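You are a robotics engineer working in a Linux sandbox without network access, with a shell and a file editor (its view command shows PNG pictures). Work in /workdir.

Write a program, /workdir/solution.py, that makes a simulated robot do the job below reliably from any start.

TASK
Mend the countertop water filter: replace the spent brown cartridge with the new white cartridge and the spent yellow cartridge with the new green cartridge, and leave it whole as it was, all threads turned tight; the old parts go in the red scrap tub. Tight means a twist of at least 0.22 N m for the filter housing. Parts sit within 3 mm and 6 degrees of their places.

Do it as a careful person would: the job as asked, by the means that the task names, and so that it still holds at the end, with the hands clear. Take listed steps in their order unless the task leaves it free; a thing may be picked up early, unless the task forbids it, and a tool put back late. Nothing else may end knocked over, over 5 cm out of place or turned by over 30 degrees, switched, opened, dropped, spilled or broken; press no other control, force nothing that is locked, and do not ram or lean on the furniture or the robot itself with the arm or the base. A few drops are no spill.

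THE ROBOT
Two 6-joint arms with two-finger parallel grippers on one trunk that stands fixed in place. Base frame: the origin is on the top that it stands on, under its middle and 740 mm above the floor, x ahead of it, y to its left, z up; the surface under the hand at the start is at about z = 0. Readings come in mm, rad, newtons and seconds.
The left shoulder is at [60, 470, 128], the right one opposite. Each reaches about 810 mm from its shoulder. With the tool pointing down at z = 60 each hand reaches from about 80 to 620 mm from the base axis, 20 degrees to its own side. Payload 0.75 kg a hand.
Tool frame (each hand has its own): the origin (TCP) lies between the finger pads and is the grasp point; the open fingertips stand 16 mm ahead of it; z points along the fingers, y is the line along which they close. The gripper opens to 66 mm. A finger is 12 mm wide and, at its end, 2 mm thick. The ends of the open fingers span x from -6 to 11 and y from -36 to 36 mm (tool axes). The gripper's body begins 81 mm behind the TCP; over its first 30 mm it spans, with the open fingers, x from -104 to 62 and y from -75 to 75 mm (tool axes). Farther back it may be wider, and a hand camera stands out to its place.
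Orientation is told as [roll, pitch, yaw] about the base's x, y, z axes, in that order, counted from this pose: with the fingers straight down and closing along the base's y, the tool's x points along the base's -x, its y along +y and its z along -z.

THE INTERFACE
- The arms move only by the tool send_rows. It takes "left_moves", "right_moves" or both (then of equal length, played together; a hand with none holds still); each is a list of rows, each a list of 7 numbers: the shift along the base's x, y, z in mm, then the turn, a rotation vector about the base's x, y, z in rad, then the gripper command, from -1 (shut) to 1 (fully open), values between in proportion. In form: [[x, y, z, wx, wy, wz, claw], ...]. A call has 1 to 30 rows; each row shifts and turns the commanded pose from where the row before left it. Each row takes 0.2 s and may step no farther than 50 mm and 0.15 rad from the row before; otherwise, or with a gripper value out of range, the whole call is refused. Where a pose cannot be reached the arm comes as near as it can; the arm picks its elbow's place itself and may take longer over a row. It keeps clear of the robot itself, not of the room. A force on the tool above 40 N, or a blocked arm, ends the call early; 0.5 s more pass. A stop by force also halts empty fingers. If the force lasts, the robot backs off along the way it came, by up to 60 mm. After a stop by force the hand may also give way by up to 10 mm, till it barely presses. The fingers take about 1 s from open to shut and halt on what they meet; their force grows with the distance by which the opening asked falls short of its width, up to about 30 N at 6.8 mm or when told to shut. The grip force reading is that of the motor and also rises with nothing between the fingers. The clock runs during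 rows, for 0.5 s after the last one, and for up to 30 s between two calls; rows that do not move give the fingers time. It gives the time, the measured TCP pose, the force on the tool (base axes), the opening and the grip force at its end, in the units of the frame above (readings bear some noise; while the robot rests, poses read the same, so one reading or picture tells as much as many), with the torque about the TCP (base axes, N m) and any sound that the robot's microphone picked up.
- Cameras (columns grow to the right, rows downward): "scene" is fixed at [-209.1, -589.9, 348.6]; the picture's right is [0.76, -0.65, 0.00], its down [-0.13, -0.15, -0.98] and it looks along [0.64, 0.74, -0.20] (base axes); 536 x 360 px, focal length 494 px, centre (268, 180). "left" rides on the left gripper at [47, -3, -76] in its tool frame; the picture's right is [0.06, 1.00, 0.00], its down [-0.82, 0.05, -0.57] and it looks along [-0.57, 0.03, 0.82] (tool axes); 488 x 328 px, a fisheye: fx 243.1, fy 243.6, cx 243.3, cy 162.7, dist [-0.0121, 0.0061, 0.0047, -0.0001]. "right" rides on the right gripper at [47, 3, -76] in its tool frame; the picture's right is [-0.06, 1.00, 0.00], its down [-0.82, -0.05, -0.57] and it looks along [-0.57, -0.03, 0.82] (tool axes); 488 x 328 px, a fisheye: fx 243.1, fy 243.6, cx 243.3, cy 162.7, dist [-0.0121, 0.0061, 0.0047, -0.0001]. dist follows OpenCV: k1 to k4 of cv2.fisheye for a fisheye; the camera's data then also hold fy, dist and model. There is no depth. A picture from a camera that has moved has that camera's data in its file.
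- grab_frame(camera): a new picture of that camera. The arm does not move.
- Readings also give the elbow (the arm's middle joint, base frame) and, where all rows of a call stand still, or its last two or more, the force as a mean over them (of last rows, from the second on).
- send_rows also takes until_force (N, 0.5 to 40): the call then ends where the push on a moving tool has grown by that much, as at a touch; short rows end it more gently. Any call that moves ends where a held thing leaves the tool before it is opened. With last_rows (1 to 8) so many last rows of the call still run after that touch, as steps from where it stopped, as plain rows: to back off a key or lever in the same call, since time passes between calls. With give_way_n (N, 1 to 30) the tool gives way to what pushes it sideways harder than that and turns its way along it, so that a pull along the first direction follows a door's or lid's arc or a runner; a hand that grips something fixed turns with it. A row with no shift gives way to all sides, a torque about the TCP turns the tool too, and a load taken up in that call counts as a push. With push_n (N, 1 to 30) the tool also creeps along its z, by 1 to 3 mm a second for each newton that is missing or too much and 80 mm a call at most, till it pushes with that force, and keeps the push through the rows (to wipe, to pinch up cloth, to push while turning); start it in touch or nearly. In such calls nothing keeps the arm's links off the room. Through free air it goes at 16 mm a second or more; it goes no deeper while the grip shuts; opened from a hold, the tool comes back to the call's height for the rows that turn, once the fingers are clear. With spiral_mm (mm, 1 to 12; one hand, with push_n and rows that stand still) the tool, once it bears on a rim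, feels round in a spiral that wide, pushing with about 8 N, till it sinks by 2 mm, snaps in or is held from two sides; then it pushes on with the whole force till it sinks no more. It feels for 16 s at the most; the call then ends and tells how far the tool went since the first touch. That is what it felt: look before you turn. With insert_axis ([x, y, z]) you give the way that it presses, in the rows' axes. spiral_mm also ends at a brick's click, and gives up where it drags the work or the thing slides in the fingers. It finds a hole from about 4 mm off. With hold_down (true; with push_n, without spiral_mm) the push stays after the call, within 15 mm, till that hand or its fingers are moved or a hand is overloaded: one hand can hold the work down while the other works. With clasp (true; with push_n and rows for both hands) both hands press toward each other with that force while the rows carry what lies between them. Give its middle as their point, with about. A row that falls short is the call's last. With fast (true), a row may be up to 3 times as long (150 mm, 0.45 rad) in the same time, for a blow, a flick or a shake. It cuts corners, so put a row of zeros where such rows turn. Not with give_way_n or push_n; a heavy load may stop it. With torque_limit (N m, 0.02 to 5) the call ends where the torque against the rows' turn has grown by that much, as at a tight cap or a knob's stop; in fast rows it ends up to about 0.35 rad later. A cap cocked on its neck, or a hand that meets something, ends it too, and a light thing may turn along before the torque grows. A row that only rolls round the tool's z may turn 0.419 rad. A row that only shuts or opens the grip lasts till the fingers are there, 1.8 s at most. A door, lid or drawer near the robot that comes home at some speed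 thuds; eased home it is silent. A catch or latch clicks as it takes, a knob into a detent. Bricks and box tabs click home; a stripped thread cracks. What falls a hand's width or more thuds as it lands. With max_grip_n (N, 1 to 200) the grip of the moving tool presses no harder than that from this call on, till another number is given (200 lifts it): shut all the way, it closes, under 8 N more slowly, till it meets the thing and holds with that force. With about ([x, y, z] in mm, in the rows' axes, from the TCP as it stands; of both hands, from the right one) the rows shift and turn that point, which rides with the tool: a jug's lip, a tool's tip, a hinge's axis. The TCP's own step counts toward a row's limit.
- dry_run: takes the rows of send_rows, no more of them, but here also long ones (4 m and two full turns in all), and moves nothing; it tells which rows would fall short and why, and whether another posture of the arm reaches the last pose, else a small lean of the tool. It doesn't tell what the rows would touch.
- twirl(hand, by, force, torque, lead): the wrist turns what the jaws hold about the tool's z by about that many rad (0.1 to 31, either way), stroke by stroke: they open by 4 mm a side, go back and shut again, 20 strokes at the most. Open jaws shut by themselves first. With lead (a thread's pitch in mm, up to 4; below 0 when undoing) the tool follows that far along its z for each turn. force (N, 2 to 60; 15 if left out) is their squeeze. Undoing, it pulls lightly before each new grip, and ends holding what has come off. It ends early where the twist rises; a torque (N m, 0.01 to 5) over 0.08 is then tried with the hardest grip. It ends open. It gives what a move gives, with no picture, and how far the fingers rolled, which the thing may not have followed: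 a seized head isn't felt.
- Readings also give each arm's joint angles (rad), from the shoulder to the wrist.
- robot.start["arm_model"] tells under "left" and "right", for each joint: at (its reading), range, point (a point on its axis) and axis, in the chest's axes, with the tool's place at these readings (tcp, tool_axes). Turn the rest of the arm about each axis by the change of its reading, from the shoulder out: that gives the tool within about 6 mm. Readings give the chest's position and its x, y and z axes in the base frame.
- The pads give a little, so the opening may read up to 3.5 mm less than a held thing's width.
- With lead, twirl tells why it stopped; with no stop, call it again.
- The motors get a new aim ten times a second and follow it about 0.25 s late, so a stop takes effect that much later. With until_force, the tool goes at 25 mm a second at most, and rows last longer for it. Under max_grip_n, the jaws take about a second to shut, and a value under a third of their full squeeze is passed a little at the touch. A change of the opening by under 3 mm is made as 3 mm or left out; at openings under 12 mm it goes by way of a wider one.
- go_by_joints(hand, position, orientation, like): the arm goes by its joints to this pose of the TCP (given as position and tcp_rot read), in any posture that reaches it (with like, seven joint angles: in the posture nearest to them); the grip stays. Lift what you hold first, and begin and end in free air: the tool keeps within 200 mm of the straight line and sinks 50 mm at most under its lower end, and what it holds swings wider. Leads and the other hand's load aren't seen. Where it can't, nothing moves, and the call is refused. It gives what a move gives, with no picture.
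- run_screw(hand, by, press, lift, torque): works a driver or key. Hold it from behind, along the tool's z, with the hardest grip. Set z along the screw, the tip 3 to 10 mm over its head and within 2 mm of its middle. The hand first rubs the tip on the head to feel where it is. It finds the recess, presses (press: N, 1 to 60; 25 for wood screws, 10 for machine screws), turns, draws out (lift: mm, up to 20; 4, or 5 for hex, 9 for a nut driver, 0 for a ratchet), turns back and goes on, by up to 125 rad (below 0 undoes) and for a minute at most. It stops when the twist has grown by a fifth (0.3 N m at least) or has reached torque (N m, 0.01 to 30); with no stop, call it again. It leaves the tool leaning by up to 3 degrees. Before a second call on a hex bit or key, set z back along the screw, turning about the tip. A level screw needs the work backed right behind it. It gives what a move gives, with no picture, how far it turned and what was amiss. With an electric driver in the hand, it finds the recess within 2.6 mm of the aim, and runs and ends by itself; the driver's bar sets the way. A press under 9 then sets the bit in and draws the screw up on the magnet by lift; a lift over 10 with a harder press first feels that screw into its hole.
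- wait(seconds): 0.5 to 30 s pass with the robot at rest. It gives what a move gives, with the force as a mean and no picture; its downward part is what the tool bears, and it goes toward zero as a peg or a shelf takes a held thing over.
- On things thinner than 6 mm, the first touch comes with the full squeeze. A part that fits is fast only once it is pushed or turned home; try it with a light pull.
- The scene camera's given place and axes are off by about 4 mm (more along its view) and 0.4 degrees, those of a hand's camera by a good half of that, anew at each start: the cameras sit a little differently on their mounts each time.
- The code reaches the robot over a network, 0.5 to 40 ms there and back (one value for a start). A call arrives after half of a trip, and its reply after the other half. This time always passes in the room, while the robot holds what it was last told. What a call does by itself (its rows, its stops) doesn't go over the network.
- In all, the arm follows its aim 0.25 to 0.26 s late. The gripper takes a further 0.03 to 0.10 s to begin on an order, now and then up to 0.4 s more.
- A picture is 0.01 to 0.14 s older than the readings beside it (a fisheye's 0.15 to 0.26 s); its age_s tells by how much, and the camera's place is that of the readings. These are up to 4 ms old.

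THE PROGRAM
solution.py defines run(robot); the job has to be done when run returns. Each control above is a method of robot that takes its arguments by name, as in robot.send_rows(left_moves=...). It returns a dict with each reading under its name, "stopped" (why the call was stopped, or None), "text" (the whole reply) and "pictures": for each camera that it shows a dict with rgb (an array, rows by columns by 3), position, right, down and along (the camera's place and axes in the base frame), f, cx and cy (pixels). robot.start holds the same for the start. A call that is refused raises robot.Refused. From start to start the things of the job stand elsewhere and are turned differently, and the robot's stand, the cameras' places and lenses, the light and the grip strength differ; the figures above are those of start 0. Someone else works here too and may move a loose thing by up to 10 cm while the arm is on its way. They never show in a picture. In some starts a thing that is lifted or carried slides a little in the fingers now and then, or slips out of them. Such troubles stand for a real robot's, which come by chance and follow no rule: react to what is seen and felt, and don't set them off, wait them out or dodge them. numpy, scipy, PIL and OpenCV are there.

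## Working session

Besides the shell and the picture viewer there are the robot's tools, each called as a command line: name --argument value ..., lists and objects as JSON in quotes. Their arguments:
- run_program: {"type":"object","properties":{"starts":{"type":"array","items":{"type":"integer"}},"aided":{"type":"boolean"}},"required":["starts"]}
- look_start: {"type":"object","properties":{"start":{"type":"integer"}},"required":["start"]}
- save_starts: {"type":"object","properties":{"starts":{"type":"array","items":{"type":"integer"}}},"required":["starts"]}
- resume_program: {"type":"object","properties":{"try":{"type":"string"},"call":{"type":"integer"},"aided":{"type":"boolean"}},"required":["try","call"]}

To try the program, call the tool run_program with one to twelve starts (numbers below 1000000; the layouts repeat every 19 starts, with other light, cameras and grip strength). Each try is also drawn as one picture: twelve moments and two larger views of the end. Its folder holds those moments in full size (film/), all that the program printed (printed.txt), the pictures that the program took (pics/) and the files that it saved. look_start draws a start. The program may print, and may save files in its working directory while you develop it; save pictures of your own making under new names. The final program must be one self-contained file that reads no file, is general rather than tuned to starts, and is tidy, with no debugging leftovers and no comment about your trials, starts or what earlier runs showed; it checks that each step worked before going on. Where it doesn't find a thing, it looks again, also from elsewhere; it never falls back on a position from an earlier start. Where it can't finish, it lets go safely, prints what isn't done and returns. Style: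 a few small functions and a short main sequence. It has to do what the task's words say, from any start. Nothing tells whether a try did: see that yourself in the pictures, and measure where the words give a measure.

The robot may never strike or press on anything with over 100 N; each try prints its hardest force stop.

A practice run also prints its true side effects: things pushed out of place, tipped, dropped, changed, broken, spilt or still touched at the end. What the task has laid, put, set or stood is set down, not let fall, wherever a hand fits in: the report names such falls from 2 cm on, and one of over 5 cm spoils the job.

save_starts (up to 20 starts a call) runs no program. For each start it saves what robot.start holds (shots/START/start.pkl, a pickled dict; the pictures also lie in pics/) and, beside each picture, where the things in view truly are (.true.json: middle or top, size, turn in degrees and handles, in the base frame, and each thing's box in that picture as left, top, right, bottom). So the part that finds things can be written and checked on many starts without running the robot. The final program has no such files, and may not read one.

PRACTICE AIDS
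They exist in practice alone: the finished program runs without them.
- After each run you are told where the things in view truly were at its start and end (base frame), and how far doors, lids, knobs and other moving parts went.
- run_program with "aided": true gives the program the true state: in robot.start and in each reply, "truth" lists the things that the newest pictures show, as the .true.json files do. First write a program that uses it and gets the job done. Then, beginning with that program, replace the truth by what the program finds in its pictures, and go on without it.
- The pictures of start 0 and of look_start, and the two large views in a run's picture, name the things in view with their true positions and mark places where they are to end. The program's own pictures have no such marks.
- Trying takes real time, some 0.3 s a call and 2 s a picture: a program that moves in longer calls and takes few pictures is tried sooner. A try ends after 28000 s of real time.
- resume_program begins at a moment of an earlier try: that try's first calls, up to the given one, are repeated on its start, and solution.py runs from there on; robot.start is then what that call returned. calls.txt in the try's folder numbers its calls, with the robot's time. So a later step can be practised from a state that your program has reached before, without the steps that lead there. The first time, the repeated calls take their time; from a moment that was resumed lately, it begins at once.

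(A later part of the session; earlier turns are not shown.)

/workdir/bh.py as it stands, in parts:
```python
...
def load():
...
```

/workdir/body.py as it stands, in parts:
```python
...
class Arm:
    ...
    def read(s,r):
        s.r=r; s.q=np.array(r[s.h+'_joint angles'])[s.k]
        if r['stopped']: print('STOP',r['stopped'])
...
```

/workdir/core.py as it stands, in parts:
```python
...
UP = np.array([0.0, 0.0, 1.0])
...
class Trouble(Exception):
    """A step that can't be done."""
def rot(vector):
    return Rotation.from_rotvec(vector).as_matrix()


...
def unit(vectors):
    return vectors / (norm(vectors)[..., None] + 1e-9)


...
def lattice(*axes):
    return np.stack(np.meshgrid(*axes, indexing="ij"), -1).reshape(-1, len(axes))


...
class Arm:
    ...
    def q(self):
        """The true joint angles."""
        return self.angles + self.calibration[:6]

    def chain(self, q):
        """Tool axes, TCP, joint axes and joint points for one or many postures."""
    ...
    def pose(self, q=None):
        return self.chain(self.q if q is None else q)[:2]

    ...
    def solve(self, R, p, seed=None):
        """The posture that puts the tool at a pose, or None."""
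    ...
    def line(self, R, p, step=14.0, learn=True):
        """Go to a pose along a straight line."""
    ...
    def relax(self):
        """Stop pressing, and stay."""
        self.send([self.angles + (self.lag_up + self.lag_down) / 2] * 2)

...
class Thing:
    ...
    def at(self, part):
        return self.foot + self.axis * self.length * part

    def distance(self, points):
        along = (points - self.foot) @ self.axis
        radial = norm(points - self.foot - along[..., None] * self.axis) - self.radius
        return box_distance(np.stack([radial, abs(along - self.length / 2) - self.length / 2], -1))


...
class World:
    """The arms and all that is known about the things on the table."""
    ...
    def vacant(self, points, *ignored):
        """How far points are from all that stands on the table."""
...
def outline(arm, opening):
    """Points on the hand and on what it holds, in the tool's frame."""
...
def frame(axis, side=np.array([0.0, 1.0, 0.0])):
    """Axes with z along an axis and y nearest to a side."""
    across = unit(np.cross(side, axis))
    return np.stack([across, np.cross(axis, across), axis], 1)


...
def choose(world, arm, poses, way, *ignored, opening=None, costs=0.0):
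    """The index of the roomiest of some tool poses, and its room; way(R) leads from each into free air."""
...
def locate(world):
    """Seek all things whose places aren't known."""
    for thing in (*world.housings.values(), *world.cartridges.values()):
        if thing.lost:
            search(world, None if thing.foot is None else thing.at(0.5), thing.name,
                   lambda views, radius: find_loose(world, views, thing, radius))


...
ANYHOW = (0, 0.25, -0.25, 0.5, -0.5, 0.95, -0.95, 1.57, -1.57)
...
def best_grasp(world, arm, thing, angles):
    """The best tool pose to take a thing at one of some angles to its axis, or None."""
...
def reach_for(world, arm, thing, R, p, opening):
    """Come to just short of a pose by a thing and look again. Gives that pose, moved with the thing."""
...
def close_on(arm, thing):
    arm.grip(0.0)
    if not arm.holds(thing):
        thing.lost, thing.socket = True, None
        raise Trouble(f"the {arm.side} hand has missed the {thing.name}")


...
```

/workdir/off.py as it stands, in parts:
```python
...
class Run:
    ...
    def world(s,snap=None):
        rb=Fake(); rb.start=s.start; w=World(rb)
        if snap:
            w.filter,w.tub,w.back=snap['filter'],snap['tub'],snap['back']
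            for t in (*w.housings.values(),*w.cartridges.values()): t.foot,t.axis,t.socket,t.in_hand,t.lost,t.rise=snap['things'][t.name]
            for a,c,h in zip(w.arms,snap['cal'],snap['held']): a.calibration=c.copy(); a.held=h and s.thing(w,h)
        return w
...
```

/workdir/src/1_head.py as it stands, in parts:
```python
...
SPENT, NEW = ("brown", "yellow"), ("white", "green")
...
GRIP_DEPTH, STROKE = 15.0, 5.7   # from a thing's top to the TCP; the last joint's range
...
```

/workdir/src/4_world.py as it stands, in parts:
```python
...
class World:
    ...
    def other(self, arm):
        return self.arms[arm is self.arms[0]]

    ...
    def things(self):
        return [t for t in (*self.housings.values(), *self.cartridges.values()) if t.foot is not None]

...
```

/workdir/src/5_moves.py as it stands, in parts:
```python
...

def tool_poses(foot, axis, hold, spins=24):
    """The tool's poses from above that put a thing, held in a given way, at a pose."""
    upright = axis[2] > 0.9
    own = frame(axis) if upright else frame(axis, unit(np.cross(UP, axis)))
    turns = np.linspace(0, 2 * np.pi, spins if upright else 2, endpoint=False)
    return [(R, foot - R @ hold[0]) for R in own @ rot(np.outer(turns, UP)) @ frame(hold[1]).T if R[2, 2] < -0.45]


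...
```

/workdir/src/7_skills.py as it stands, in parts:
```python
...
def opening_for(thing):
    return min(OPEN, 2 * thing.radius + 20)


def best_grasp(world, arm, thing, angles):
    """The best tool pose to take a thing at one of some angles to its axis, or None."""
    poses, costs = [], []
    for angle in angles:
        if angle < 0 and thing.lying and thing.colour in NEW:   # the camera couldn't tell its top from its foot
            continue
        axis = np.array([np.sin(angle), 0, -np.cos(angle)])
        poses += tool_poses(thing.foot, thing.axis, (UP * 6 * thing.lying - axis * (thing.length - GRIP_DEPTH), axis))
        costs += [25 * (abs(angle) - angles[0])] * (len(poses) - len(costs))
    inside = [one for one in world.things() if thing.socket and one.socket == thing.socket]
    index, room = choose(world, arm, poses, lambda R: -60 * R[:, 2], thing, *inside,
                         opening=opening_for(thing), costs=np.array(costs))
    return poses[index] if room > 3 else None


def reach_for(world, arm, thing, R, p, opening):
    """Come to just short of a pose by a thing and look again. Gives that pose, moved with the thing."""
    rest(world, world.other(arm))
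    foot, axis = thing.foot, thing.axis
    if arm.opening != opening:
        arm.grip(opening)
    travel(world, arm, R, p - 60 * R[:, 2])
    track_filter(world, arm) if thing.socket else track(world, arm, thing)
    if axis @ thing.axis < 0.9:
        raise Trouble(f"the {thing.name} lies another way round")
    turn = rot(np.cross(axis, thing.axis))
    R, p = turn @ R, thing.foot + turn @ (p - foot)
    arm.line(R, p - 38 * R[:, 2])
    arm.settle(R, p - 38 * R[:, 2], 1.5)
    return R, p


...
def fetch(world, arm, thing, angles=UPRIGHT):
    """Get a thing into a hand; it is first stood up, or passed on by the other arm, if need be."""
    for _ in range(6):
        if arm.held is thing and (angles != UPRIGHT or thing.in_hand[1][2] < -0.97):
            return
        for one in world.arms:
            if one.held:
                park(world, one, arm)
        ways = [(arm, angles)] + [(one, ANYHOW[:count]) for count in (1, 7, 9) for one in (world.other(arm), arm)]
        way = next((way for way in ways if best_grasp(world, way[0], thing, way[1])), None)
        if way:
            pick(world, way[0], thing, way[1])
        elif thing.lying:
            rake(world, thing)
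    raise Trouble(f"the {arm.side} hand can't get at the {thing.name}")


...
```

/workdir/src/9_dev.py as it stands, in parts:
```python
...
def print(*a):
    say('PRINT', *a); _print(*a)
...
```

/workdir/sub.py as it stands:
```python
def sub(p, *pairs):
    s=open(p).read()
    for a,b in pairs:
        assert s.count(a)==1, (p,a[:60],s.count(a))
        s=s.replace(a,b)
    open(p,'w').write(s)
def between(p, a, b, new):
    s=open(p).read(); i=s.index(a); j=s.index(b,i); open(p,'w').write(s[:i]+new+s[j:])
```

```bash
cd /workdir && cat src/6_looks.py src/9_dev.py exp/base.py exp/e4.py build.sh bx.sh tr.sh; ls runs | tail -30
```

```text
# ---------------------------------------------------------------- looking

def look(arm):
    """A picture from where the hand is; it also tells how a held thing sits."""
    view = arm.look()
    if arm.held:
        if not arm.holds(arm.held):
            raise Trouble(f"the {arm.held.name} has left the {arm.side} hand")
        measure_hold(view, arm.held)
        view.hide(arm.held)
    return view


def look_round(arm, count):
    """Pictures all round the hand, by turning its last joint."""
    views = []
    for angle in np.linspace(-1, 1, count) * np.pi * (count - 1) / count * (1 if arm.q[5] < 0 else -1):
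        arm.roll(angle)
        views.append(look(arm))
    return views


def lookout(arm):
    return np.array([200, 0.4 * arm.shoulder[1], 330 if arm.held else 300])


def search(world, place, name, find):
    """Look from over a place, then from both lookouts, till find(views, radius) succeeds."""
    if place is not None:
        arm = world.nearest(place)
        rest(world, world.other(arm))
        away = (place - arm.shoulder) * [1, 1, 0]
        over = arm.shoulder * [1, 1, 0] + unit(away) * np.clip(norm(away) - 40, 250, 490) + UP * 250
        travel(world, arm, DOWN, over + UP * (30 if arm.held else 0))
        if find(look_round(arm, 6), 170):
            return
    views = []
    for arm in world.arms:
        rest(world, world.other(arm))
        travel(world, arm, DOWN, lookout(arm))
        views += look_round(arm, 6)
    if not find(views, 450):
        raise Trouble(f"the {name} isn't in sight")


def find_tub(world, views):
    tub, score = find_slab(views, "red", TUB_SIZE[2] - 3, TUB_SIZE[:2])
    if score > 0.35:
        corners = placed(tub, lattice([-0.5, 0.5], [-0.5, 0.5], [0]) * TUB_SIZE)
        world.tub, world.back = tub, max(world.back or 0, world.filter[0] + 130, corners[:, 0].max() + 10)
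    return score > 0.35


def find_loose(world, views, thing, radius):
    """Look for a thing that stands or lies near its last place, or has dropped into a socket. True if it is seen."""
    middle = np.array([200.0, 0, 0]) if radius > 400 else thing.at(0.5)
    found = [(*find_thing(world, views, thing, middle, radius, False), None)]
    for key in SOCKETS:
        if thing.colour and world.housings[key].socket is None and not world.filled(key):
            found.append((rate_in_socket(world, views, thing, key), world.seat(key, thing), UP, key))
    if max(one[0] for one in found) < thing.seen + 0.2:
        found.append((*find_thing(world, views, thing, middle, radius, True), None))
    score, *state = max(found, key=lambda one: one[0])
    if score > thing.seen:
        (thing.foot, thing.axis, thing.socket), thing.lost = state, False
        if thing.colour and thing.lying and upside_down(views, thing):
            thing.turn_over()
        world.back = max(world.back, thing.foot[0] + 40)
    elif score > 0.2 and radius > 400:   # worth a closer look
        thing.foot, thing.axis = state[:2]
    return not thing.lost


def overview(world):
    """Look round from both lookouts, further places if need be, till the filter and the tub are found."""
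    for offset in ([0, 0, 0], [80, 0, 0], [-60, 0, 40]):
        views = []
        for arm in world.arms:
            arm.calibration[:] = 0
            arm.sync()
            arm.line(arm.pose()[0], arm.pose()[1] * [1, 1, 0] + UP * 290)
            arm.swing(arm.reach(DOWN, lookout(arm) + offset))
        for arm in world.arms:
            views += look_round(arm, 6)
        if calibrate(world, views) and find_tub(world, views):
            return views
    raise Trouble("the filter and the tub aren't both in sight")


def survey(world):
    """Calibrate both arms and find everything on the table."""
    views, close = overview(world), []
    for arm, key in zip(world.arms[::-1], ("yellow", "brown")):
        rest(world, world.other(arm))
        travel(world, arm, DOWN, placed(world.filter, [-10, SOCKETS[key], 235]))
        close += look_round(arm, 4)
        align_filter(world, views + close, (12, 8, 5, 3), world.arms)
    find_tub(world, views)
    for key in NEW:
        find_loose(world, views, world.cartridges[key], 450)


def locate(world):
    """Seek all things whose places aren't known."""
    for thing in (*world.housings.values(), *world.cartridges.values()):
        if thing.lost:
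            search(world, None if thing.foot is None else thing.at(0.5), thing.name,
                   lambda views, radius: find_loose(world, views, thing, radius))


def track(world, arm, thing):
    """Refine a loose thing's pose by a picture from close by."""
    views, lying = [look(arm)], thing.lying
    score, foot, axis = find_thing(world, views, thing, thing.at(0.5), 20, lying)
    if score < thing.seen or score < 0.6 and find_thing(world, views, thing, foot, 120, lying)[0] > score + 0.12:
        thing.lost = True
        raise Trouble(f"the {thing.name} isn't where it was")
    was, thing.foot, thing.axis = thing.axis, foot, axis
    if thing.colour and axis @ was < 0:
        thing.turn_over()
    if thing.colour in NEW and lying and upside_down(views, thing):
        thing.turn_over()


def track_filter(world, arm):
    """Refine the filter's pose by a picture from close by, which is returned."""
    was, view = world.filter, look(arm)
    if not align_filter(world, [view], (8, 5, 3)):
        world.set_filter(was)
        search(world, placed(was, [0, 0, 0]), "filter", lambda views, _: find_filter(world, views))
        raise Trouble("the filter isn't where it was")
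    return view


def check_tub(world, arm):
    cells = placed(world.tub, lattice(np.linspace(-0.4, 0.4, 13), np.linspace(-0.38, 0.38, 9), [0]) * TUB_SIZE)
    views = [look(arm)]
    red, brown, yellow = (table_map(views, colour, 20, cells[:, :2]) for colour in ("red", "brown", "yellow"))
    if (np.max([red, brown, yellow], axis=0) < -0.6).sum() > 0.25 * (red > 0).sum():
        search(world, placed(world.tub, [0, 0, 0]), "tub", lambda views, _: find_tub(world, views))
        raise Trouble("the tub isn't where it was")




# ================================================================ DEV TAIL
import pickle, traceback, time as _time, copy as _copy
np.set_printoptions(precision=1, suppress=True, linewidth=220)
LOG = []; CUR = {}; OUT = []
def say(*a):
    OUT.append(f"[{len(LOG)} t={CUR.get('t',0):.0f}] " + ' '.join(str(x) for x in a))
_print = print
def print(*a):
    say('PRINT', *a); _print(*a)
def _strip(r):
    r = dict(r)
    if r.get('pictures'): r['pictures'] = {k: {a: b for a, b in v.items() if a != 'rgb'} for k, v in r['pictures'].items()}
    return r
class Proxy:
    def __init__(s, robot): s.robot = robot; s.start = robot.start; s.Refused = robot.Refused
    def __getattr__(s, name):
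        def call(**k):
            r = getattr(s.robot, name)(**k); LOG.append((name, k, _strip(r))); CUR['t'] = r.get('time_s', CUR.get('t', 0))
            if r.get('truth'): CUR['truth'] = r['truth']
            extra = ' | '.join(l for l in r['text'].split('\n') if not l.startswith(('time_s', 'left_', 'right_', 'chest', 'left joints', 'right joints', 'head pan', 'stops so far')))
            if name != 'grab_frame' and (r['stopped'] or extra.strip()): say('   !', name, r['stopped'], extra[:300])
            return r
        return call
def _truth(thing):
    nm = {'brown': 'spent brown cartridge', 'yellow': 'spent yellow cartridge'}.get(thing.colour, f'{thing.colour} cartridge') if thing.colour else 'filter housing'
    c = [t for t in CUR.get('truth', []) if t['name'] == nm and 'centre' in t]
    if not c or thing.foot is None: return ''
    t = min(c, key=lambda t: norm(np.array(t['centre']) - thing.at(.5)))
    return f"est {thing.at(.5)} tilt {np.degrees(np.arccos(np.clip(thing.axis[2],-1,1))):.1f} err {thing.at(.5) - t['centre']} truetilt {t['tilt']}"
def _snap(kind, **k):
    w = CUR['world']
    SNAP.append(dict(kind=kind, call=len(LOG), filter=_copy.copy(w.filter), tub=_copy.copy(w.tub), back=w.back, cal=[a.calibration.copy() for a in w.arms],
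        held=[a.held and a.held.name for a in w.arms], things={t.name: (_copy.copy(t.foot), _copy.copy(t.axis), t.socket, t.in_hand, t.lost, t.rise) for t in (*w.housings.values(), *w.cartridges.values())}, truth=CUR.get('truth'), **k))
SNAP = []
def _trace(name, after=None, before=None):
    f = globals()[name]
    def g(*a, **k):
        if before: before(*a)
        r = f(*a, **k)
        if after: after(r, *a)
        return r
    globals()[name] = g
def _ft():
    w = CUR['world']; c = [t for t in CUR.get('truth', []) if t['name'] == 'black cartridge']
    return f"filter {w.filter[:2]} {np.degrees(w.filter[2]):.1f} fit {CUR['fit'][0]}/{CUR['fit'][1]:.2f}" + (f" err {w.filter[:2] - c[0]['centre'][:2]}" if c else '')
def _nm(a): return ' '.join(getattr(x, 'side', None) or getattr(x, 'name', None) or x for x in a if isinstance(x, (Arm, Thing, str)))
for _n in ('survey', 'open_housing', 'discard', 'insert', 'close_housing', 'pick', 'park', 'recover', 'let_go', 'take_off', 'put_on', 'search', 'rake'):
    if _n in globals(): _trace(_n, before=lambda *a, _n=_n: (say('>>', _n, _nm(a)), _snap(_n)))
_trace('adjust', lambda r, w, views, matches, *a: CUR.update(fit=((abs(r) < 1.8).sum(), (abs(r) < 1.8).sum() / max(1, sum(m[3] for m in matches)))))
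_trace('align_filter', lambda r, w, views, *a: say('    align', len(views), r, _ft()))
_trace('find_loose', lambda r, w, views, t, rad: say('    find_loose', t.name, len(views), rad, r, t.socket, _truth(t)), lambda w, views, t, rad: _snap('relocate', thing=t.name, views=[v.call for v in views], radius=rad))
_trace('find_thing', lambda r, w, views, t, m, rad, ly: (rad == 20 and _snap('track', thing=t.name, views=[v.call for v in views], middle=m, lying=ly), say('    see', t.name, f'{r[0]:.2f}', 'lying' if ly else 'standing', rad, r[1])))
_trace('track', lambda r, w, a, t: say('    track', t.name, _truth(t)))
_trace('find_slab', lambda r, v, c, *a: say('    slab', c, f'{r[1]:.2f}'))
_trace('rate_in_socket', lambda r, w, v, t, k: say('    in_socket', t.name, k, f'{r:.2f}'))
_trace('path_margin', lambda r, *a: CUR.update(margin=max(r, CUR.get('margin', -99))))
_trace('travel', lambda r, *a: CUR['margin'] < 0 and say('    margin', f"{CUR['margin']:.0f}"), lambda *a: CUR.update(margin=-99))
_trace('screw_down', lambda r, *a: say('    screw_down', r and f'{r:.2f}'))
_trace('twist', lambda r, arm, angle: 0 < angle < 0.1 and say('    tighten', f'{r:.3f}', arm.reply[arm.side + '_ft_torque'][2], arm.gap))
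_trace('on_thread', lambda r, arm: say('    on_thread', r, arm.tip_place, arm.torque, _truth(arm.held)))
_trace('upside_down', lambda r, v, t: say('    upside_down', t.name, r))
_trace('measure_hold', lambda r, v, t: say('    hold', t.name, f'{r:.2f}', t.in_hand[0], f'{np.degrees(np.arctan2(t.in_hand[1][0], -t.in_hand[1][2])):.1f}', 'gap', v.arm.gap, _truth(t)), lambda v, t: _snap('hold', thing=t.name, views=[v.call]))
_trace('find_tub', lambda r, w, views: say('    tub', len(views), r, w.tub, [(t['centre'], t['yaw']) for t in CUR.get('truth', []) if 'tub' in t['name'] and 'centre' in t]))
_trace('choose', lambda r, w, arm, poses, *a: say('    choose', arm.side, len(poses), r[0], f'room {r[1]:.0f}'))
_look = Arm.look
def _look2(s):
    v = _look(s); v.call = len(LOG); _snap('look', side=s.side); return v
Arm.look = _look2
_W = World.__init__
def _W2(s, robot): CUR['world'] = s; _W(s, robot)
World.__init__ = _W2
def _armtrace(name):
    f = getattr(Arm, name)
    def g(s, *a, **k):
        n = len(LOG); r = f(s, *a, **k); R, p = s.pose(); rp = s.reply
        miss = f'miss {p + R @ s.tip - a[1] - a[0] @ s.tip} {np.degrees(norm(unrot(R @ a[0].T)[:2])):.1f}' if name in ('settle', 'line') else ''
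        say('      ', name, s.side[0], len(LOG) - n, 'p', p, 'tip z %.1f' % (p + R @ s.tip)[2], miss, 'F', rp[s.side + '_force'], 'T', rp[s.side + '_ft_torque'], 'j6 %.2f gap %.1f' % (s.angles[5], s.gap), r if r is not None else '')
        return r
    setattr(Arm, name, g)
for _n in ('settle', 'line', 'lower', 'roll', 'grip', 'swing'): _armtrace(_n)
_run = run
def run(robot):
    t0 = _time.process_time()
    try: _run(Proxy(robot))
    except Exception:
        say(traceback.format_exc()); _print(traceback.format_exc()[-900:])
    _print('calls', len(LOG), 'time', CUR.get('t'), 'cpu %.0f' % (_time.process_time() - t0))
    pickle.dump((robot.start, LOG, SNAP), open('log.pkl', 'wb')); open('trace.txt', 'w').write('\n'.join(OUT) + '\n')

def restore(robot, folder, call):
    st, L, SN = pickle.load(open('/workdir/runs/' + folder + '/log.pkl', 'rb'))
    now = robot.start; robot.start = st; w = World(robot); robot.start = now
    snap = [x for x in SN if x['call'] <= call][-1]
    w.filter, w.tub, w.back = snap['filter'], snap['tub'], snap['back']
    every = (*w.housings.values(), *w.cartridges.values())
    for t in every: t.foot, t.axis, t.socket, t.in_hand, t.lost, t.rise = snap['things'][t.name]
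    last = [x[2] for x in L[:call] if 'left_position' in x[2]][-1]
    for a, c, h in zip(w.arms, snap['cal'], snap['held']):
        a.calibration = c.copy(); a.held = h and [t for t in every if t.name == h][0]
        a.note(last); a.command = a.angles.copy(); a.opening = 0.0 if h else min(OPEN, round(a.gap))
    return w
def tru(name, near):
    c = [t for t in CUR.get('truth', []) if name in t['name'] and 'centre' in t]
    if not c: return None
    t = min(c, key=lambda t: norm(np.array(t['centre'][:2]) - near[:2])); return t['centre'], t['tilt'], t['yaw']
def note(tag, arm, name='housing'):
    r = arm.reply; s = arm.side
    _print(tag, 'tip', arm.tip_place, 'F', r[s + '_force'], 'Tz', arm.torque, 'g', arm.gap, 'j6 %.2f' % arm.angles[5], tru(name, arm.pose()[1]), (r['stopped'] or '')[:60])
def go_on(w, first):
    steps = []
    for arm, spent, new in zip(w.arms, SPENT, NEW):
        steps += [(open_housing, arm, spent), (discard, w.cartridges[spent]), (insert, arm, w.cartridges[new], spent), (close_housing, arm, spent)]
    for s in steps[first[0]:first[1]]:
        if not attempt(w, *s): print('FAILED', s[0].__name__); break
    attempt(w, clear_hands)
def _run(robot):
    w = restore(robot, '018_start7', 98); arm = w.arms[0]; arm.note(robot.start); recover(w)
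    go_on(w, (0, 8))
cd /workdir && cat src/[1-8]*.py > core.py && if [ "$1" = final ]; then cp core.py solution.py; else cat core.py src/9_dev.py > solution.py; fi && python3 -c "import solution" && wc -l core.py
cd /workdir && sh build.sh >/dev/null && cat exp/base.py exp/$1.py >> solution.py && python3 -c "import solution" && echo built $1
# usage: tr.sh RUN [from] [to]  -- condensed trace
d=$(ls -d runs/$1* | head -1); grep -v ' roll \| grip \| swing \| line \|>> rest\| choose ' $d/trace.txt | cut -c1-${W:-175} | sed -n "${2:-1},${3:-200}p"
006_start0
007_start5
008_start16
008_start18
008_start4
008_start8
009_start0
010_start0
011_start0
011_start16
012_start16
013_start0
013_start16
014_start1
014_start2
014_start3
014_start4
014_start5
014_start6
015_start6
016_start2
016_start3
017_start6
018_start1
018_start2
018_start6
018_start7
018_start8
018_start9
019_start7
```

```bash
cd /workdir && sh build.sh && cat > t20.py <<'EOF'
import pickle, sys, numpy as np
np.set_printoptions(precision=1, suppress=True, linewidth=200)
from core import *
st, L, SN = pickle.load(open('runs/018_start7/log.pkl','rb'))
_, L2, SN2 = pickle.load(open('runs/019_start7/log.pkl','rb'))
class Rb: start = st; Refused = Exception
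w = World(Rb())
snap = [s for s in SN2 if s['kind']=='rake'][0]
w.filter, w.tub, w.back = snap['filter'], snap['tub'], snap['back']
every = (*w.housings.values(), *w.cartridges.values())
for t in every: t.foot, t.axis, t.socket, t.in_hand, t.lost, t.rise = snap['things'][t.name]; print(t.name, t.foot, t.axis, t.socket)
for a,c in zip(w.arms, snap['cal']): a.calibration=c
print(w.filter, w.tub)
thing = w.housings['brown']
side = unit(np.cross(UP, thing.axis))
body = np.linspace(thing.foot, thing.at(1), 7)
for s in (0,20,-20,35,-35,50,-50): print(s, w.vacant(body+side*s, thing).min())
for arm in w.arms:
  for sg in (1,-1):
    way = side*sg
    place = thing.at(0.5) - way * (thing.radius - 4) + UP * (0.6 * thing.radius + 16)
    for sign in (1,-1):
        R = frame(-UP, way*sign); q = arm.solve(R, place)
        if q is None: print(arm.side, sg, sign, None); continue
        Rr,p,_,j = arm.chain(q[None]); pts = outline(arm,1.0)@Rr[0].T+p
        v = w.vacant(pts, thing); fa=np.linspace(j[:,2],j[:,4],12,axis=1)
        print(arm.side, sg, sign, q, v.min(), pts[v.argmin()], w.vacant(fa).min()-40, w.mast.distance(fa).min()-65)
EOF
python3 t20.py; ls runs/019_start7 runs/019_start7/film
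```

```text
1472 core.py
housing of the yellow cartridge [ 205.2 -153.6   42. ] [0. 0. 1.] yellow
housing of the black cartridge [205.5 -68.6  42. ] [0. 0. 1.] black
housing of the brown cartridge [120.   53.1  27. ] [ 0.1 -1.   0. ] None
yellow cartridge [ 205.2 -153.6   38. ] [0. 0. 1.] yellow
black cartridge [205.5 -68.6  38. ] [0. 0. 1.] black
brown cartridge [291.3 169.1  20.5] [0. 1. 0.] None
white cartridge [205.9  16.4  38. ] [0. 0. 1.] brown
green cartridge [ 99.6 134.4   0. ] [0. 0. 1.] None
[205.5 -68.6  -0. ] [310.  226.   -1.6]
0 24.763573885720476
20 4.794284463325582
-20 44.7328633081154
35 -10.182682603470589
-35 39.09231824728191
50 -11.0
-50 24.19064297559615
left 1 1 [ 1.5  0.5  1.4  0.   1.2 -0. ] 0.8565448439995791 [178.8 -76.4 140.2] 89.99985696325967 64.99985696325967
left 1 -1 None
left -1 1 None
left -1 -1 [ 1.4  0.5  1.4 -0.   1.2 -0.1] -13.8000025506974 [199.8 -75.3 140.2] 82.14733722154179 107.89944621861437
right 1 1 [1.5 0.5 1.5 0.  1.2 3. ] 0.8565463492638372 [178.8 -76.4 140.2] 89.96693261858445 64.96693261858445
right 1 -1 [ 1.5  0.5  1.5 -0.   1.2 -0.1] 1.2514446789517422 [178.1 -62.1 140.2] 89.94534898444209 64.94534898444209
right -1 1 [ 1.4  0.5  1.4 -0.   1.2 -0.2] -13.800002590520933 [199.  -61.  140.2] 82.22804683357505 107.83771833877844
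right -1 -1 [1.4 0.5 1.4 0.  1.2 2.9] -13.800002674619577 [199.8 -75.3 140.2] 82.17896383980525 107.85728087620245
runs/019_start7:
calls.txt
film
film.png
log.pkl
pics
printed.txt
solution.py
trace.txt

runs/019_start7/film:
00_0s.png
01_16s.png
02_32s.png
03_56s.png
04_74s.png
05_96s.png
06_130s.png
07_160s.png
08_191s.png
09_213s.png
10_251s.png
11_283s.png
```

```bash
cd /workdir && cat sub.py && python3 - <<'EOF'
from sub import *
between('src/7_skills.py','def rake(world, thing):','def close_on(', '''def way_out(world, thing):
    """The shortest roll that brings a lying thing to where a hand can take it."""
    foot, side = thing.foot, unit(np.cross(UP, thing.axis))
    for shift in (20, -20, 35, -35, 50, -50, 70, -70, 90, -90):
        swept = np.linspace(foot, thing.at(1), 7) + np.linspace(side * np.sign(shift) * 8, side * shift, 4)[:, None]
        thing.foot = foot + side * shift
        good = world.vacant(swept, thing).min() > thing.radius - 3 and any(
            best_grasp(world, arm, thing, ANYHOW) for arm in world.arms)
        thing.foot = foot
        if good:
            return side * (shift + 10 * np.sign(shift))
    raise Trouble(f"no hand can get at the {thing.name}")


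def rake(world, thing):
    """Roll a lying thing away from what it lies against, with the shut fingers."""
    roll, poses = way_out(world, thing), []
    options, way = lattice([0.5, 0.35, 0.65], [0, 0.25, 0.5], np.arange(4) * np.pi / 2), unit(roll)
    for part, lean, turn in options:
        R = rot(np.cross(UP, way) * lean) @ frame(-UP, way) @ rot(UP * turn)
        poses.append((R, thing.at(part) + thing.radius * (0.6 * UP - 0.9 * way) - 16 * R[:, 2]))
    costs = 10 * options[:, 1] + 20 * abs(options[:, 0] - 0.5)
    arm, (index, room) = max(((arm, choose(world, arm, poses, lambda R: -60 * R[:, 2], thing, opening=1.0, costs=costs))
                              for arm in world.arms), key=lambda found: found[1][1])
    if room < -8:
        raise Trouble(f"no hand can get at the {thing.name}")
    R, p = reach_for(world, arm, thing, *poses[index], 1.0)
    thing.lost = True
    arm.line(R, p, 4.0, learn=False)
    arm.line(R, p + roll - UP * 0.4 * thing.radius, 3.0, learn=False)
    arm.line(R, arm.pose()[1] + UP * 70)
    locate(world)


''')
EOF
sh build.sh; cat >> t20.py <<'EOF'
print('---')
import time; t0=time.time(); print(way_out(w, thing), time.time()-t0)
import core
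def rf(world, arm, thing, R, p, o): print(arm.side, R.round(2), p); raise SystemExit
core.reach_for = rf
_c = core.choose
def ch(*a, **k):
    r=_c(*a,**k); 
    if k.get('opening')==1.0: print(r)
    return r
core.choose = ch
rake(w, thing)
EOF
python3 t20.py | sed -n '/---/,$p'
```

```text
def sub(p, *pairs):
    s=open(p).read()
    for a,b in pairs:
        assert s.count(a)==1, (p,a[:60],s.count(a))
        s=s.replace(a,b)
    open(p,'w').write(s)
def between(p, a, b, new):
    s=open(p).read(); i=s.index(a); j=s.index(b,i); open(p,'w').write(s[:i]+new+s[j:])
1487 core.py
---
[-44.9  -2.3   0. ] 0.07611894607543945
(np.int64(5), np.float64(2.069670408731895))
(np.int64(5), np.float64(2.069668179661676))
left [[-1.  -0.1  0.2]
 [-0.1  1.   0. ]
 [-0.2 -0.  -1. ]] [143.2  -1.8  58.7]
```

```bash
cd /workdir && sh bx.sh e4
```

```text
built e4
```

resume_program --try "018_start7" --call 99 --aided true

```text
start 7: the program ran to its end; ended at 483 s after 197 calls; force stops 0; side effects: none; picture: runs/020_start7/film.png
truly, at the start (base frame, mm): red seal middle [200.0, 15.0, 40.0], turned -90.0 degrees; white cartridge middle [189.0, 258.0, 48.0], turned 174.0 degrees; red seal middle [200.0, -70.0, 40.0], turned -90.0 degrees; black cartridge middle [200.0, -70.0, 86.0], turned -90.0 degrees; red seal middle [200.0, -155.0, 40.0], turned -90.0 degrees; green cartridge middle [94.0, 132.0, 48.0], turned 170.0 degrees; filter housing middle [200.0, 15.0, 98.0], turned -90.0 degrees; filter housing middle [200.0, -70.0, 98.0], turned -90.0 degrees; filter housing middle [200.0, -155.0, 98.0], turned -90.0 degrees; filter spout middle [200.0, -265.0, 125.0], turned -90.0 degrees; spent brown cartridge middle [200.0, 15.0, 86.0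], turned -90.0 degrees; spent yellow cartridge middle [200.0, -155.0, 86.0], turned -90.0 degrees; red scrap tub top [303.0, 225.0, 4.0], turned -89.0 degrees; seal board middle [340.0, -240.0, 13.0], turned -90.0 degrees; filter base middle [200.0, -91.0, 30.0], turned -90.0 degrees; leaflet middle [504.0, 39.0, 133.0], turned -90.0 degrees
truly, at the end (base frame, mm): red seal middle [200.0, 15.0, 40.0], turned -90.0 degrees; white cartridge middle [200.0, 14.0, 86.0], turned 174.0 degrees; red seal middle [200.0, -70.0, 40.0], turned -90.0 degrees; black cartridge middle [200.0, -70.0, 86.0], turned -90.0 degrees; red seal middle [200.0, -155.0, 40.0], turned -90.0 degrees; green cartridge middle [94.0, 132.0, 48.0], turned 170.0 degrees; filter housing middle [102.0, -5.0, 27.0], turned 3.0 degrees; filter housing middle [200.0, -70.0, 98.0], turned -90.0 degrees; filter housing middle [200.0, -155.0, 98.0], turned -90.0 degrees; filter spout middle [200.0, -265.0, 125.0], turned -90.0 degrees; spent brown cartridge middle [289.0, 217.0, 20.0], turned 2.0 degrees; spent yellow cartridge middle [200.0, -155.0, 86.0], turned -90.0 degrees; red scrap tub top [303.0, 225.0, 4.0], turned -89.0 degrees; red scrap tub middle [303.0, 225.0, 20.0], turned -89.0 degrees; seal board middle [340.0, -240.0, 13.0], turned -90.0 degrees; filter base middle [200.0, -91.0, 30.0], turned -90.0 degrees
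Mishap: the housing of the brown cartridge lies another way round
Mishap: no hand can get at the housing of the brown cartridge
Mishap: no hand can get at the housing of the brown cartridge
Mishap: no hand can get at the housing of the brown cartridge
Mishap: no hand can get at the housing of the brown cartridge
Mishap: no hand can get at the housing of the brown cartridge
Mishap: no hand can get at the housing of the brown cartridge
Mishap: no hand can get at the housing of the brown cartridge
Mishap: no hand can get at the housing of the brown cartridge
Mishap: no hand can get at the housing of the brown cartridge
Mishap: no hand can get at the housing of the brown cartridge
Mishap: no hand can get at the housing of the brown cartridge
FAILED g
calls 197 time 483.0 cpu 30
```

```bash
cd /workdir && grep -n 'rake' runs/020_start7/trace.txt | head -3; n=$(grep -n '>> rake' runs/020_start7/trace.txt | head -1 | cut -d: -f1); sed -n "$n,+75p" runs/020_start7/trace.txt | grep -v ' roll \| grip ' | cut -c1-190
```

```text
86:[85 t=280] >> rake housing of the brown cartridge
124:[118 t=327] >> rake housing of the brown cartridge
160:[153 t=394] >> rake housing of the brown cartridge
[85 t=280] >> rake housing of the brown cartridge
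[85 t=280]     choose left 6 5 room -5
[85 t=280]     choose right 6 3 room -7
[85 t=280]     choose left 6 5 room -3
[85 t=280]     choose right 6 2 room 8
[85 t=280]     choose left 36 5 room 2
[85 t=280]     choose right 36 5 room 2
[87 t=283]        line l 1 p [205.2  18.4 191.3] tip z 191.3 miss [ 0.1 -0.4  1.2] 0.2 F [0.7, -0.7, -4.9] T [-0.11, -0.04, -0.05] j6 1.24 gap 0.0 
[88 t=284]        swing l 1 p [126.5  -2.7 193.9] tip z 193.9  F [-0.9, 12.4, -3.6] T [-0.1, 0.07, -0.14] j6 1.55 gap 0.0 
[89 t=286]        line l 1 p [127.2  -4.3 118.8] tip z 118.8 miss [-1. -2.  2.] 0.4 F [0.2, -0.2, 4.5] T [0.16, 0.04, -0.12] j6 1.60 gap 0.0 
[91 t=287]     see housing of the brown cartridge 0.73 lying 20 [122.8  54.7  27. ]
[91 t=287]     track housing of the brown cartridge est [123.6  -1.3  27. ] tilt 90.0 err [6.6 2.7 0. ] truetilt 90
[92 t=289]        line l 1 p [135.    0.   94.9] tip z 94.9 miss [ 0.4  1.1 -0.6] 0.1 F [-0.6, -1.2, 3.9] T [0.12, 0.06, 0.16] j6 1.59 gap 0.0 
[92 t=289]        settle l 0 p [135.    0.   94.9] tip z 94.9 miss [ 0.4  1.1 -0.6] 0.1 F [-0.6, -1.2, 3.9] T [0.12, 0.06, 0.16] j6 1.59 gap 0.0 
[93 t=292]        line l 1 p [141.8  -1.5  59.6] tip z 59.6 miss [-2.1 -0.5  0.9] 0.1 F [-1.0, -0.6, 3.5] T [0.11, 0.04, 0.04] j6 1.59 gap 0.0 
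[94 t=296]        line l 1 p [114.   -2.9  51.4] tip z 51.4 miss [15.   0.2  3.5] 0.7 F [4.5, 7.3, 5.5] T [0.05, 0.07, -0.08] j6 1.70 gap 0.0 
[95 t=298]        line l 1 p [110.8  -2.2 119. ] tip z 119.0 miss [-3.1  0.7 -2.4] 0.3 F [-1.5, -1.5, -4.5] T [-0.11, -0.07, 0.1] j6 1.61 gap 0.0 
[95 t=298] >> search housing of the brown cartridge
[96 t=300]        line l 1 p [111.8  -2.3 148.3] tip z 148.3 miss [ 1.  -0.1  1.1] 0.1 F [-0.2, -0.6, -5.2] T [-0.14, -0.08, 0.09] j6 1.60 gap 0.0 
[98 t=307]        swing l 2 p [256.8 423.4 296.3] tip z 296.3  F [4.8, -3.0, 4.3] T [0.07, -0.05, 0.12] j6 0.20 gap 0.0 
[100 t=314]        swing r 1 p [116.5 -41.5 249.9] tip z 249.9  F [-0.8, -9.9, -3.4] T [-0.11, -0.06, 0.06] j6 1.40 gap 66.0 
[118 t=327]     see housing of the brown cartridge 0.28 standing 170 [ 174.2 -113.4   38. ]
[118 t=327]     see housing of the brown cartridge 0.57 lying 170 [77.9 52.7 27. ]
[118 t=327]     find_loose housing of the brown cartridge 6 170 True None est [77.8 -3.3 27. ] tilt 90.0 err [1.8 2.7 0. ] truetilt 90
[118 t=327]     choose left 0 None room -inf
[118 t=327]     choose right 0 None room -inf
[118 t=327]     choose left 0 None room -inf
[118 t=327]     choose right 4 0 room -4
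[118 t=327]     choose left 4 0 room -inf
[118 t=327]     choose right 6 0 room -4
[118 t=327]     choose left 6 5 room -10
[118 t=327] >> rake housing of the brown cartridge
[118 t=327]     choose left 6 5 room -0
[118 t=327]     choose right 6 2 room 6
[118 t=327]     choose left 36 4 room 4
[118 t=327]     choose right 36 6 room 3
[120 t=344]        swing r 2 p [ 257.2 -423.3  293.5] tip z 293.5  F [4.6, 1.9, 4.6] T [0.05, 0.0, 0.13] j6 0.19 gap 66.0 
[122 t=352]        swing l 2 p [ 74.6  -2.9 142.2] tip z 142.2  F [-1.7, 11.6, -1.3] T [0.17, -0.1, 0.06] j6 -0.18 gap 0.0 
[123 t=353]        line l 1 p [ 73.5  -1.8 116.6] tip z 116.6 miss [ 1.2  1.5 -0.2] 0.4 F [-0.4, -0.9, 3.5] T [0.15, -0.04, 0.06] j6 -0.19 gap 0.0 
[125 t=354]     see housing of the brown cartridge 0.81 lying 20 [81.2 53.5 27. ]
[125 t=354]     track housing of the brown cartridge est [80.4 -2.5 27. ] tilt 90.0 err [4.4 3.5 0. ] truetilt 90
[126 t=356]        line l 1 p [67.6 -2.7 95.8] tip z 95.8 miss [-1.8 -0.3  0.3] 0.1 F [-0.1, -1.3, 3.5] T [0.16, -0.04, 0.04] j6 -0.22 gap 0.0 
[128 t=358]        line l 1 p [70.5 -2.2 92.7] tip z 92.7 miss [ 1.   0.2 -2.8] 0.3 F [-0.7, 0.9, 1.0] T [-0.01, -0.1, 0.01] j6 -0.22 gap 0.0 
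[128 t=358]        settle l 2 p [70.5 -2.2 92.7] tip z 92.7 miss [ 1.   0.2 -2.8] 0.3 F [-0.7, 0.9, 1.0] T [-0.01, -0.1, 0.01] j6 -0.22 gap 0.0 
[129 t=361]        line l 1 p [61.4 -1.4 61.3] tip z 61.3 miss [1.4 0.8 2.6] 0.1 F [0.9, -1.6, 3.0] T [0.09, -0.03, -0.1] j6 -0.23 gap 0.0 
[130 t=364]        line l 1 p [86.4 -3.2 52.3] tip z 52.3 miss [-3.6 -1.   4.4] 0.4 F [-2.1, 8.3, 3.3] T [0.0, -0.05, 0.09] j6 -0.29 gap 0.0 
[131 t=366]        line l 1 p [ 89.3  -3.6 115.3] tip z 115.3 miss [ 2.9 -0.4 -7. ] 0.9 F [-0.1, -1.2, -4.6] T [-0.16, -0.03, -0.08] j6 -0.23 gap 0.0 
[131 t=366] >> search housing of the brown cartridge
[132 t=368]        line l 1 p [ 89.3  -3.5 144.7] tip z 144.7 miss [-0.   0.1 -0.1] 0.2 F [0.2, -1.8, -5.3] T [-0.14, 0.04, 0.04] j6 -0.21 gap 0.0 
[134 t=375]        swing l 2 p [255.9 424.7 293.4] tip z 293.4  F [4.1, -1.1, 4.2] T [-0.04, -0.06, -0.14] j6 0.21 gap 0.0 
[135 t=381]        swing r 1 p [ 78.4 -41.2 251.4] tip z 251.4  F [0.4, -11.7, -5.7] T [0.15, 0.08, 0.17] j6 1.49 gap 66.0 
[153 t=394]     see housing of the brown cartridge 0.31 standing 170 [ 173.8 -110.5   38. ]
[153 t=394]     see housing of the brown cartridge 0.67 lying 170 [120.3  49.4  27. ]
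[153 t=394]     find_loose housing of the brown cartridge 6 170 True None est [118.7  -6.6  27. ] tilt 90.0 err [3.7 2.4 0. ] truetilt 90
[153 t=394]     choose left 0 None room -inf
[153 t=394]     choose right 0 None room -inf
[153 t=394]     choose left 0 None room -inf
[153 t=394]     choose right 4 0 room -14
[153 t=394]     choose left 4 0 room -inf
[153 t=394]     choose right 6 0 room -14
[153 t=394]     choose left 6 5 room -13
[153 t=394] >> rake housing of the brown cartridge
[153 t=394]     choose left 6 5 room 1
```

```bash
cd /workdir && python3 - <<'EOF'
from sub import *
sub('src/5_moves.py', ('''def tool_poses(foot, axis, hold, spins=24):
    """The tool's poses from above that put a thing, held in a given way, at a pose."""
    upright = axis[2] > 0.9
    own = frame(axis) if upright else frame(axis, unit(np.cross(UP, axis)))
    turns = np.linspace(0, 2 * np.pi, spins if upright else 2, endpoint=False)
''','''def tool_poses(foot, axis, hold, lean=0.0):
    """The tool's poses from above that put a thing, held in a given way, at a pose."""
    upright = axis[2] > 0.9
    own = frame(axis) if upright else frame(axis, unit(np.cross(UP, axis)))
    turns = np.linspace(0, 2 * np.pi, 24 if upright else 2, endpoint=False) + lean
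'''))
between('src/7_skills.py','def best_grasp(','def reach_for(','''def best_grasp(world, arm, thing, angles):
    """The best tool pose to take a thing at one of some angles to its axis, or None."""
    poses, costs = [], []
    for angle, lean in lattice(angles, (0, 0.2, -0.2) if thing.lying else (0,)):
        if angle < 0 and thing.lying and thing.colour in NEW:   # the camera couldn't tell its top from its foot
            continue
        axis = np.array([np.sin(angle), 0, -np.cos(angle)])
        for height in (thing.length - GRIP_DEPTH, thing.length / 2)[:1 + (abs(angle) > 1.5)]:
            poses += tool_poses(thing.foot, thing.axis, (UP * 6 * thing.lying - axis * height, axis), lean)
        costs += [25 * (abs(angle) - angles[0] + abs(lean))] * (len(poses) - len(costs))
    inside = [one for one in world.things() if thing.socket and one.socket == thing.socket]
    index, room = choose(world, arm, poses, lambda R: -60 * R[:, 2], thing, *inside,
                         opening=opening_for(thing), costs=np.array(costs))
    return poses[index] if room > 3 else None


''')
between('src/7_skills.py','def way_out(','def close_on(', '''def way_out(world, thing):
    """The shortest shift sideways that brings a lying thing to where a hand can take it."""
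    foot, side = thing.foot, unit(np.cross(UP, thing.axis))

    def handy(shift):
        thing.foot = foot + side * shift
        free = world.vacant(np.linspace(thing.foot, thing.at(1), 7), thing).min() > thing.radius - 3
        grasp = free and any(best_grasp(world, arm, thing, ANYHOW) for arm in world.arms)
        thing.foot = foot
        return free, grasp

    for shift, sign in lattice(np.arange(15, 120, 10.0), [1, -1]):
        if all(handy(sign * one)[1] for one in (shift - 4, shift + 4)) and handy(sign * 8)[0]:
            return side * sign * shift
    raise Trouble(f"no hand can get at the {thing.name}")


def drag(world, thing):
    """Draw a lying thing away from what it lies against, with two fingertips astride its top."""
    way, opening, poses = way_out(world, thing), 1.35 * thing.radius, []
    options = lattice([0.5, 0.3, 0.7], [0, 0.25, 0.5], [1, -1])
    for part, lean, sign in options:
        R = rot(np.cross(UP, unit(way)) * lean) @ frame(-UP, way * sign)
        poses.append((R, thing.at(part) - (0.74 * thing.radius + 12) * R[:, 2]))
    costs = 10 * options[:, 1] + 20 * abs(options[:, 0] - 0.5)
    arm, (index, room) = max(((arm, choose(world, arm, poses, lambda R: -60 * R[:, 2], thing, opening=opening, costs=costs))
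                              for arm in world.arms), key=lambda found: found[1][1])
    if room < -8:
        raise Trouble(f"no hand can get at the {thing.name}")
    R, p = reach_for(world, arm, thing, *poses[index], opening)
    thing.lost = True
    arm.line(R, p, 4.0, learn=False)
    arm.line(R, p + way, 4.0, learn=False)
    arm.relax()
    arm.line(R, arm.pose()[1] - 60 * R[:, 2], 8.0)
    locate(world)


''')
sub('src/7_skills.py', ("            rake(world, thing)\n","            drag(world, thing)\n"),
 ("for count in (1, 7, 9) for one in (world.other(arm), arm)]", "for count in (1, 7, 9)\n                                  for one in (world.other(arm), arm)[::-1 if thing.lying else 1]]"))
sub('src/9_dev.py', ("'rake'","'drag'"))
EOF
sh build.sh; sed -i 's/^rake(w, thing)/drag(w, thing)/; s/k.get(.opening.)==1.0/k.get("opening")<40/' t20.py; cat >> t20.py <<'EOF'
EOF
python3 - <<'EOF'
s=open('/workdir/t20.py').read()
s=s.replace("import core\n","""import core
f0=thing.foot
for d in range(0,-50,-5):
    thing.foot=f0+[d,0,0]; print(d, [best_grasp(w,a,thing,ANYHOW) is not None for a in w.arms])
thing.foot=f0
""")
open('/workdir/t20.py','w').write(s)
EOF
python3 t20.py | sed -n '/---/,$p'
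```

```text
1493 core.py
---
[-25.   -1.3   0. ] 0.5969414710998535
0 [False, False]
-5 [False, False]
-10 [False, False]
-15 [False, False]
-20 [False, True]
-25 [False, True]
-30 [False, True]
-35 [False, True]
-40 [False, True]
-45 [False, True]
(np.int64(3), np.float64(7.049916885977748))
(np.int64(2), np.float64(7.91242369909655))
right [[ 0.1 -1.   0.2]
 [-1.  -0.1  0. ]
 [-0.  -0.2 -1. ]] [115.   -3.2  58. ]
```

```bash
cd /workdir && sh bx.sh e4
```

```text
built e4
```

resume_program --try "018_start7" --call 99 --aided true

```text
start 7: the program ran to its end; ended at 444 s after 184 calls; force stops 0; side effects: none; picture: runs/021_start7/film.png
truly, at the start (base frame, mm): red seal middle [200.0, 15.0, 40.0], turned -90.0 degrees; white cartridge middle [189.0, 258.0, 48.0], turned 174.0 degrees; red seal middle [200.0, -70.0, 40.0], turned -90.0 degrees; black cartridge middle [200.0, -70.0, 86.0], turned -90.0 degrees; red seal middle [200.0, -155.0, 40.0], turned -90.0 degrees; green cartridge middle [94.0, 132.0, 48.0], turned 170.0 degrees; filter housing middle [200.0, 15.0, 98.0], turned -90.0 degrees; filter housing middle [200.0, -70.0, 98.0], turned -90.0 degrees; filter housing middle [200.0, -155.0, 98.0], turned -90.0 degrees; filter spout middle [200.0, -265.0, 125.0], turned -90.0 degrees; spent brown cartridge middle [200.0, 15.0, 86.0], turned -90.0 degrees; spent yellow cartridge middle [200.0, -155.0, 86.0], turned -90.0 degrees; red scrap tub top [303.0, 225.0, 4.0], turned -89.0 degrees; seal board middle [340.0, -240.0, 13.0], turned -90.0 degrees; filter base middle [200.0, -91.0, 30.0], turned -90.0 degrees; leaflet middle [504.0, 39.0, 133.0], turned -90.0 degrees
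truly, at the end (base frame, mm): red seal middle [200.0, 15.0, 40.0], turned -90.0 degrees; white cartridge middle [200.0, 14.0, 86.0], turned 173.0 degrees; red seal middle [200.0, -70.0, 40.0], turned -90.0 degrees; black cartridge middle [200.0, -70.0, 86.0], turned -90.0 degrees; red seal middle [200.0, -155.0, 40.0], turned -90.0 degrees; green cartridge middle [94.0, 132.0, 48.0], turned 170.0 degrees; filter housing middle [96.0, -6.0, 27.0], turned 5.0 degrees; filter housing middle [200.0, -70.0, 98.0], turned -90.0 degrees; filter housing middle [200.0, -155.0, 98.0], turned -90.0 degrees; filter spout middle [200.0, -265.0, 125.0], turned -90.0 degrees; spent brown cartridge middle [284.0, 228.0, 21.0], turned -180.0 degrees; spent yellow cartridge middle [200.0, -155.0, 86.0], turned -90.0 degrees; red scrap tub top [303.0, 225.0, 4.0], turned -89.0 degrees; red scrap tub middle [303.0, 225.0, 20.0], turned -89.0 degrees; seal board middle [340.0, -240.0, 13.0], turned -90.0 degrees; filter base middle [200.0, -91.0, 30.0], turned -90.0 degrees
Mishap: the right arm was stopped: out of reach
Mishap: no hand can get at the housing of the brown cartridge
Mishap: no hand can get at the housing of the brown cartridge
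Mishap: no hand can get at the housing of the brown cartridge
Mishap: no hand can get at the housing of the brown cartridge
Mishap: no hand can get at the housing of the brown cartridge
Mishap: no hand can get at the housing of the brown cartridge
Mishap: no hand can get at the housing of the brown cartridge
Mishap: no hand can get at the housing of the brown cartridge
Mishap: no hand can get at the housing of the brown cartridge
Mishap: no hand can get at the housing of the brown cartridge
Mishap: no hand can get at the housing of the brown cartridge
FAILED g
calls 184 time 444.1 cpu 35
```

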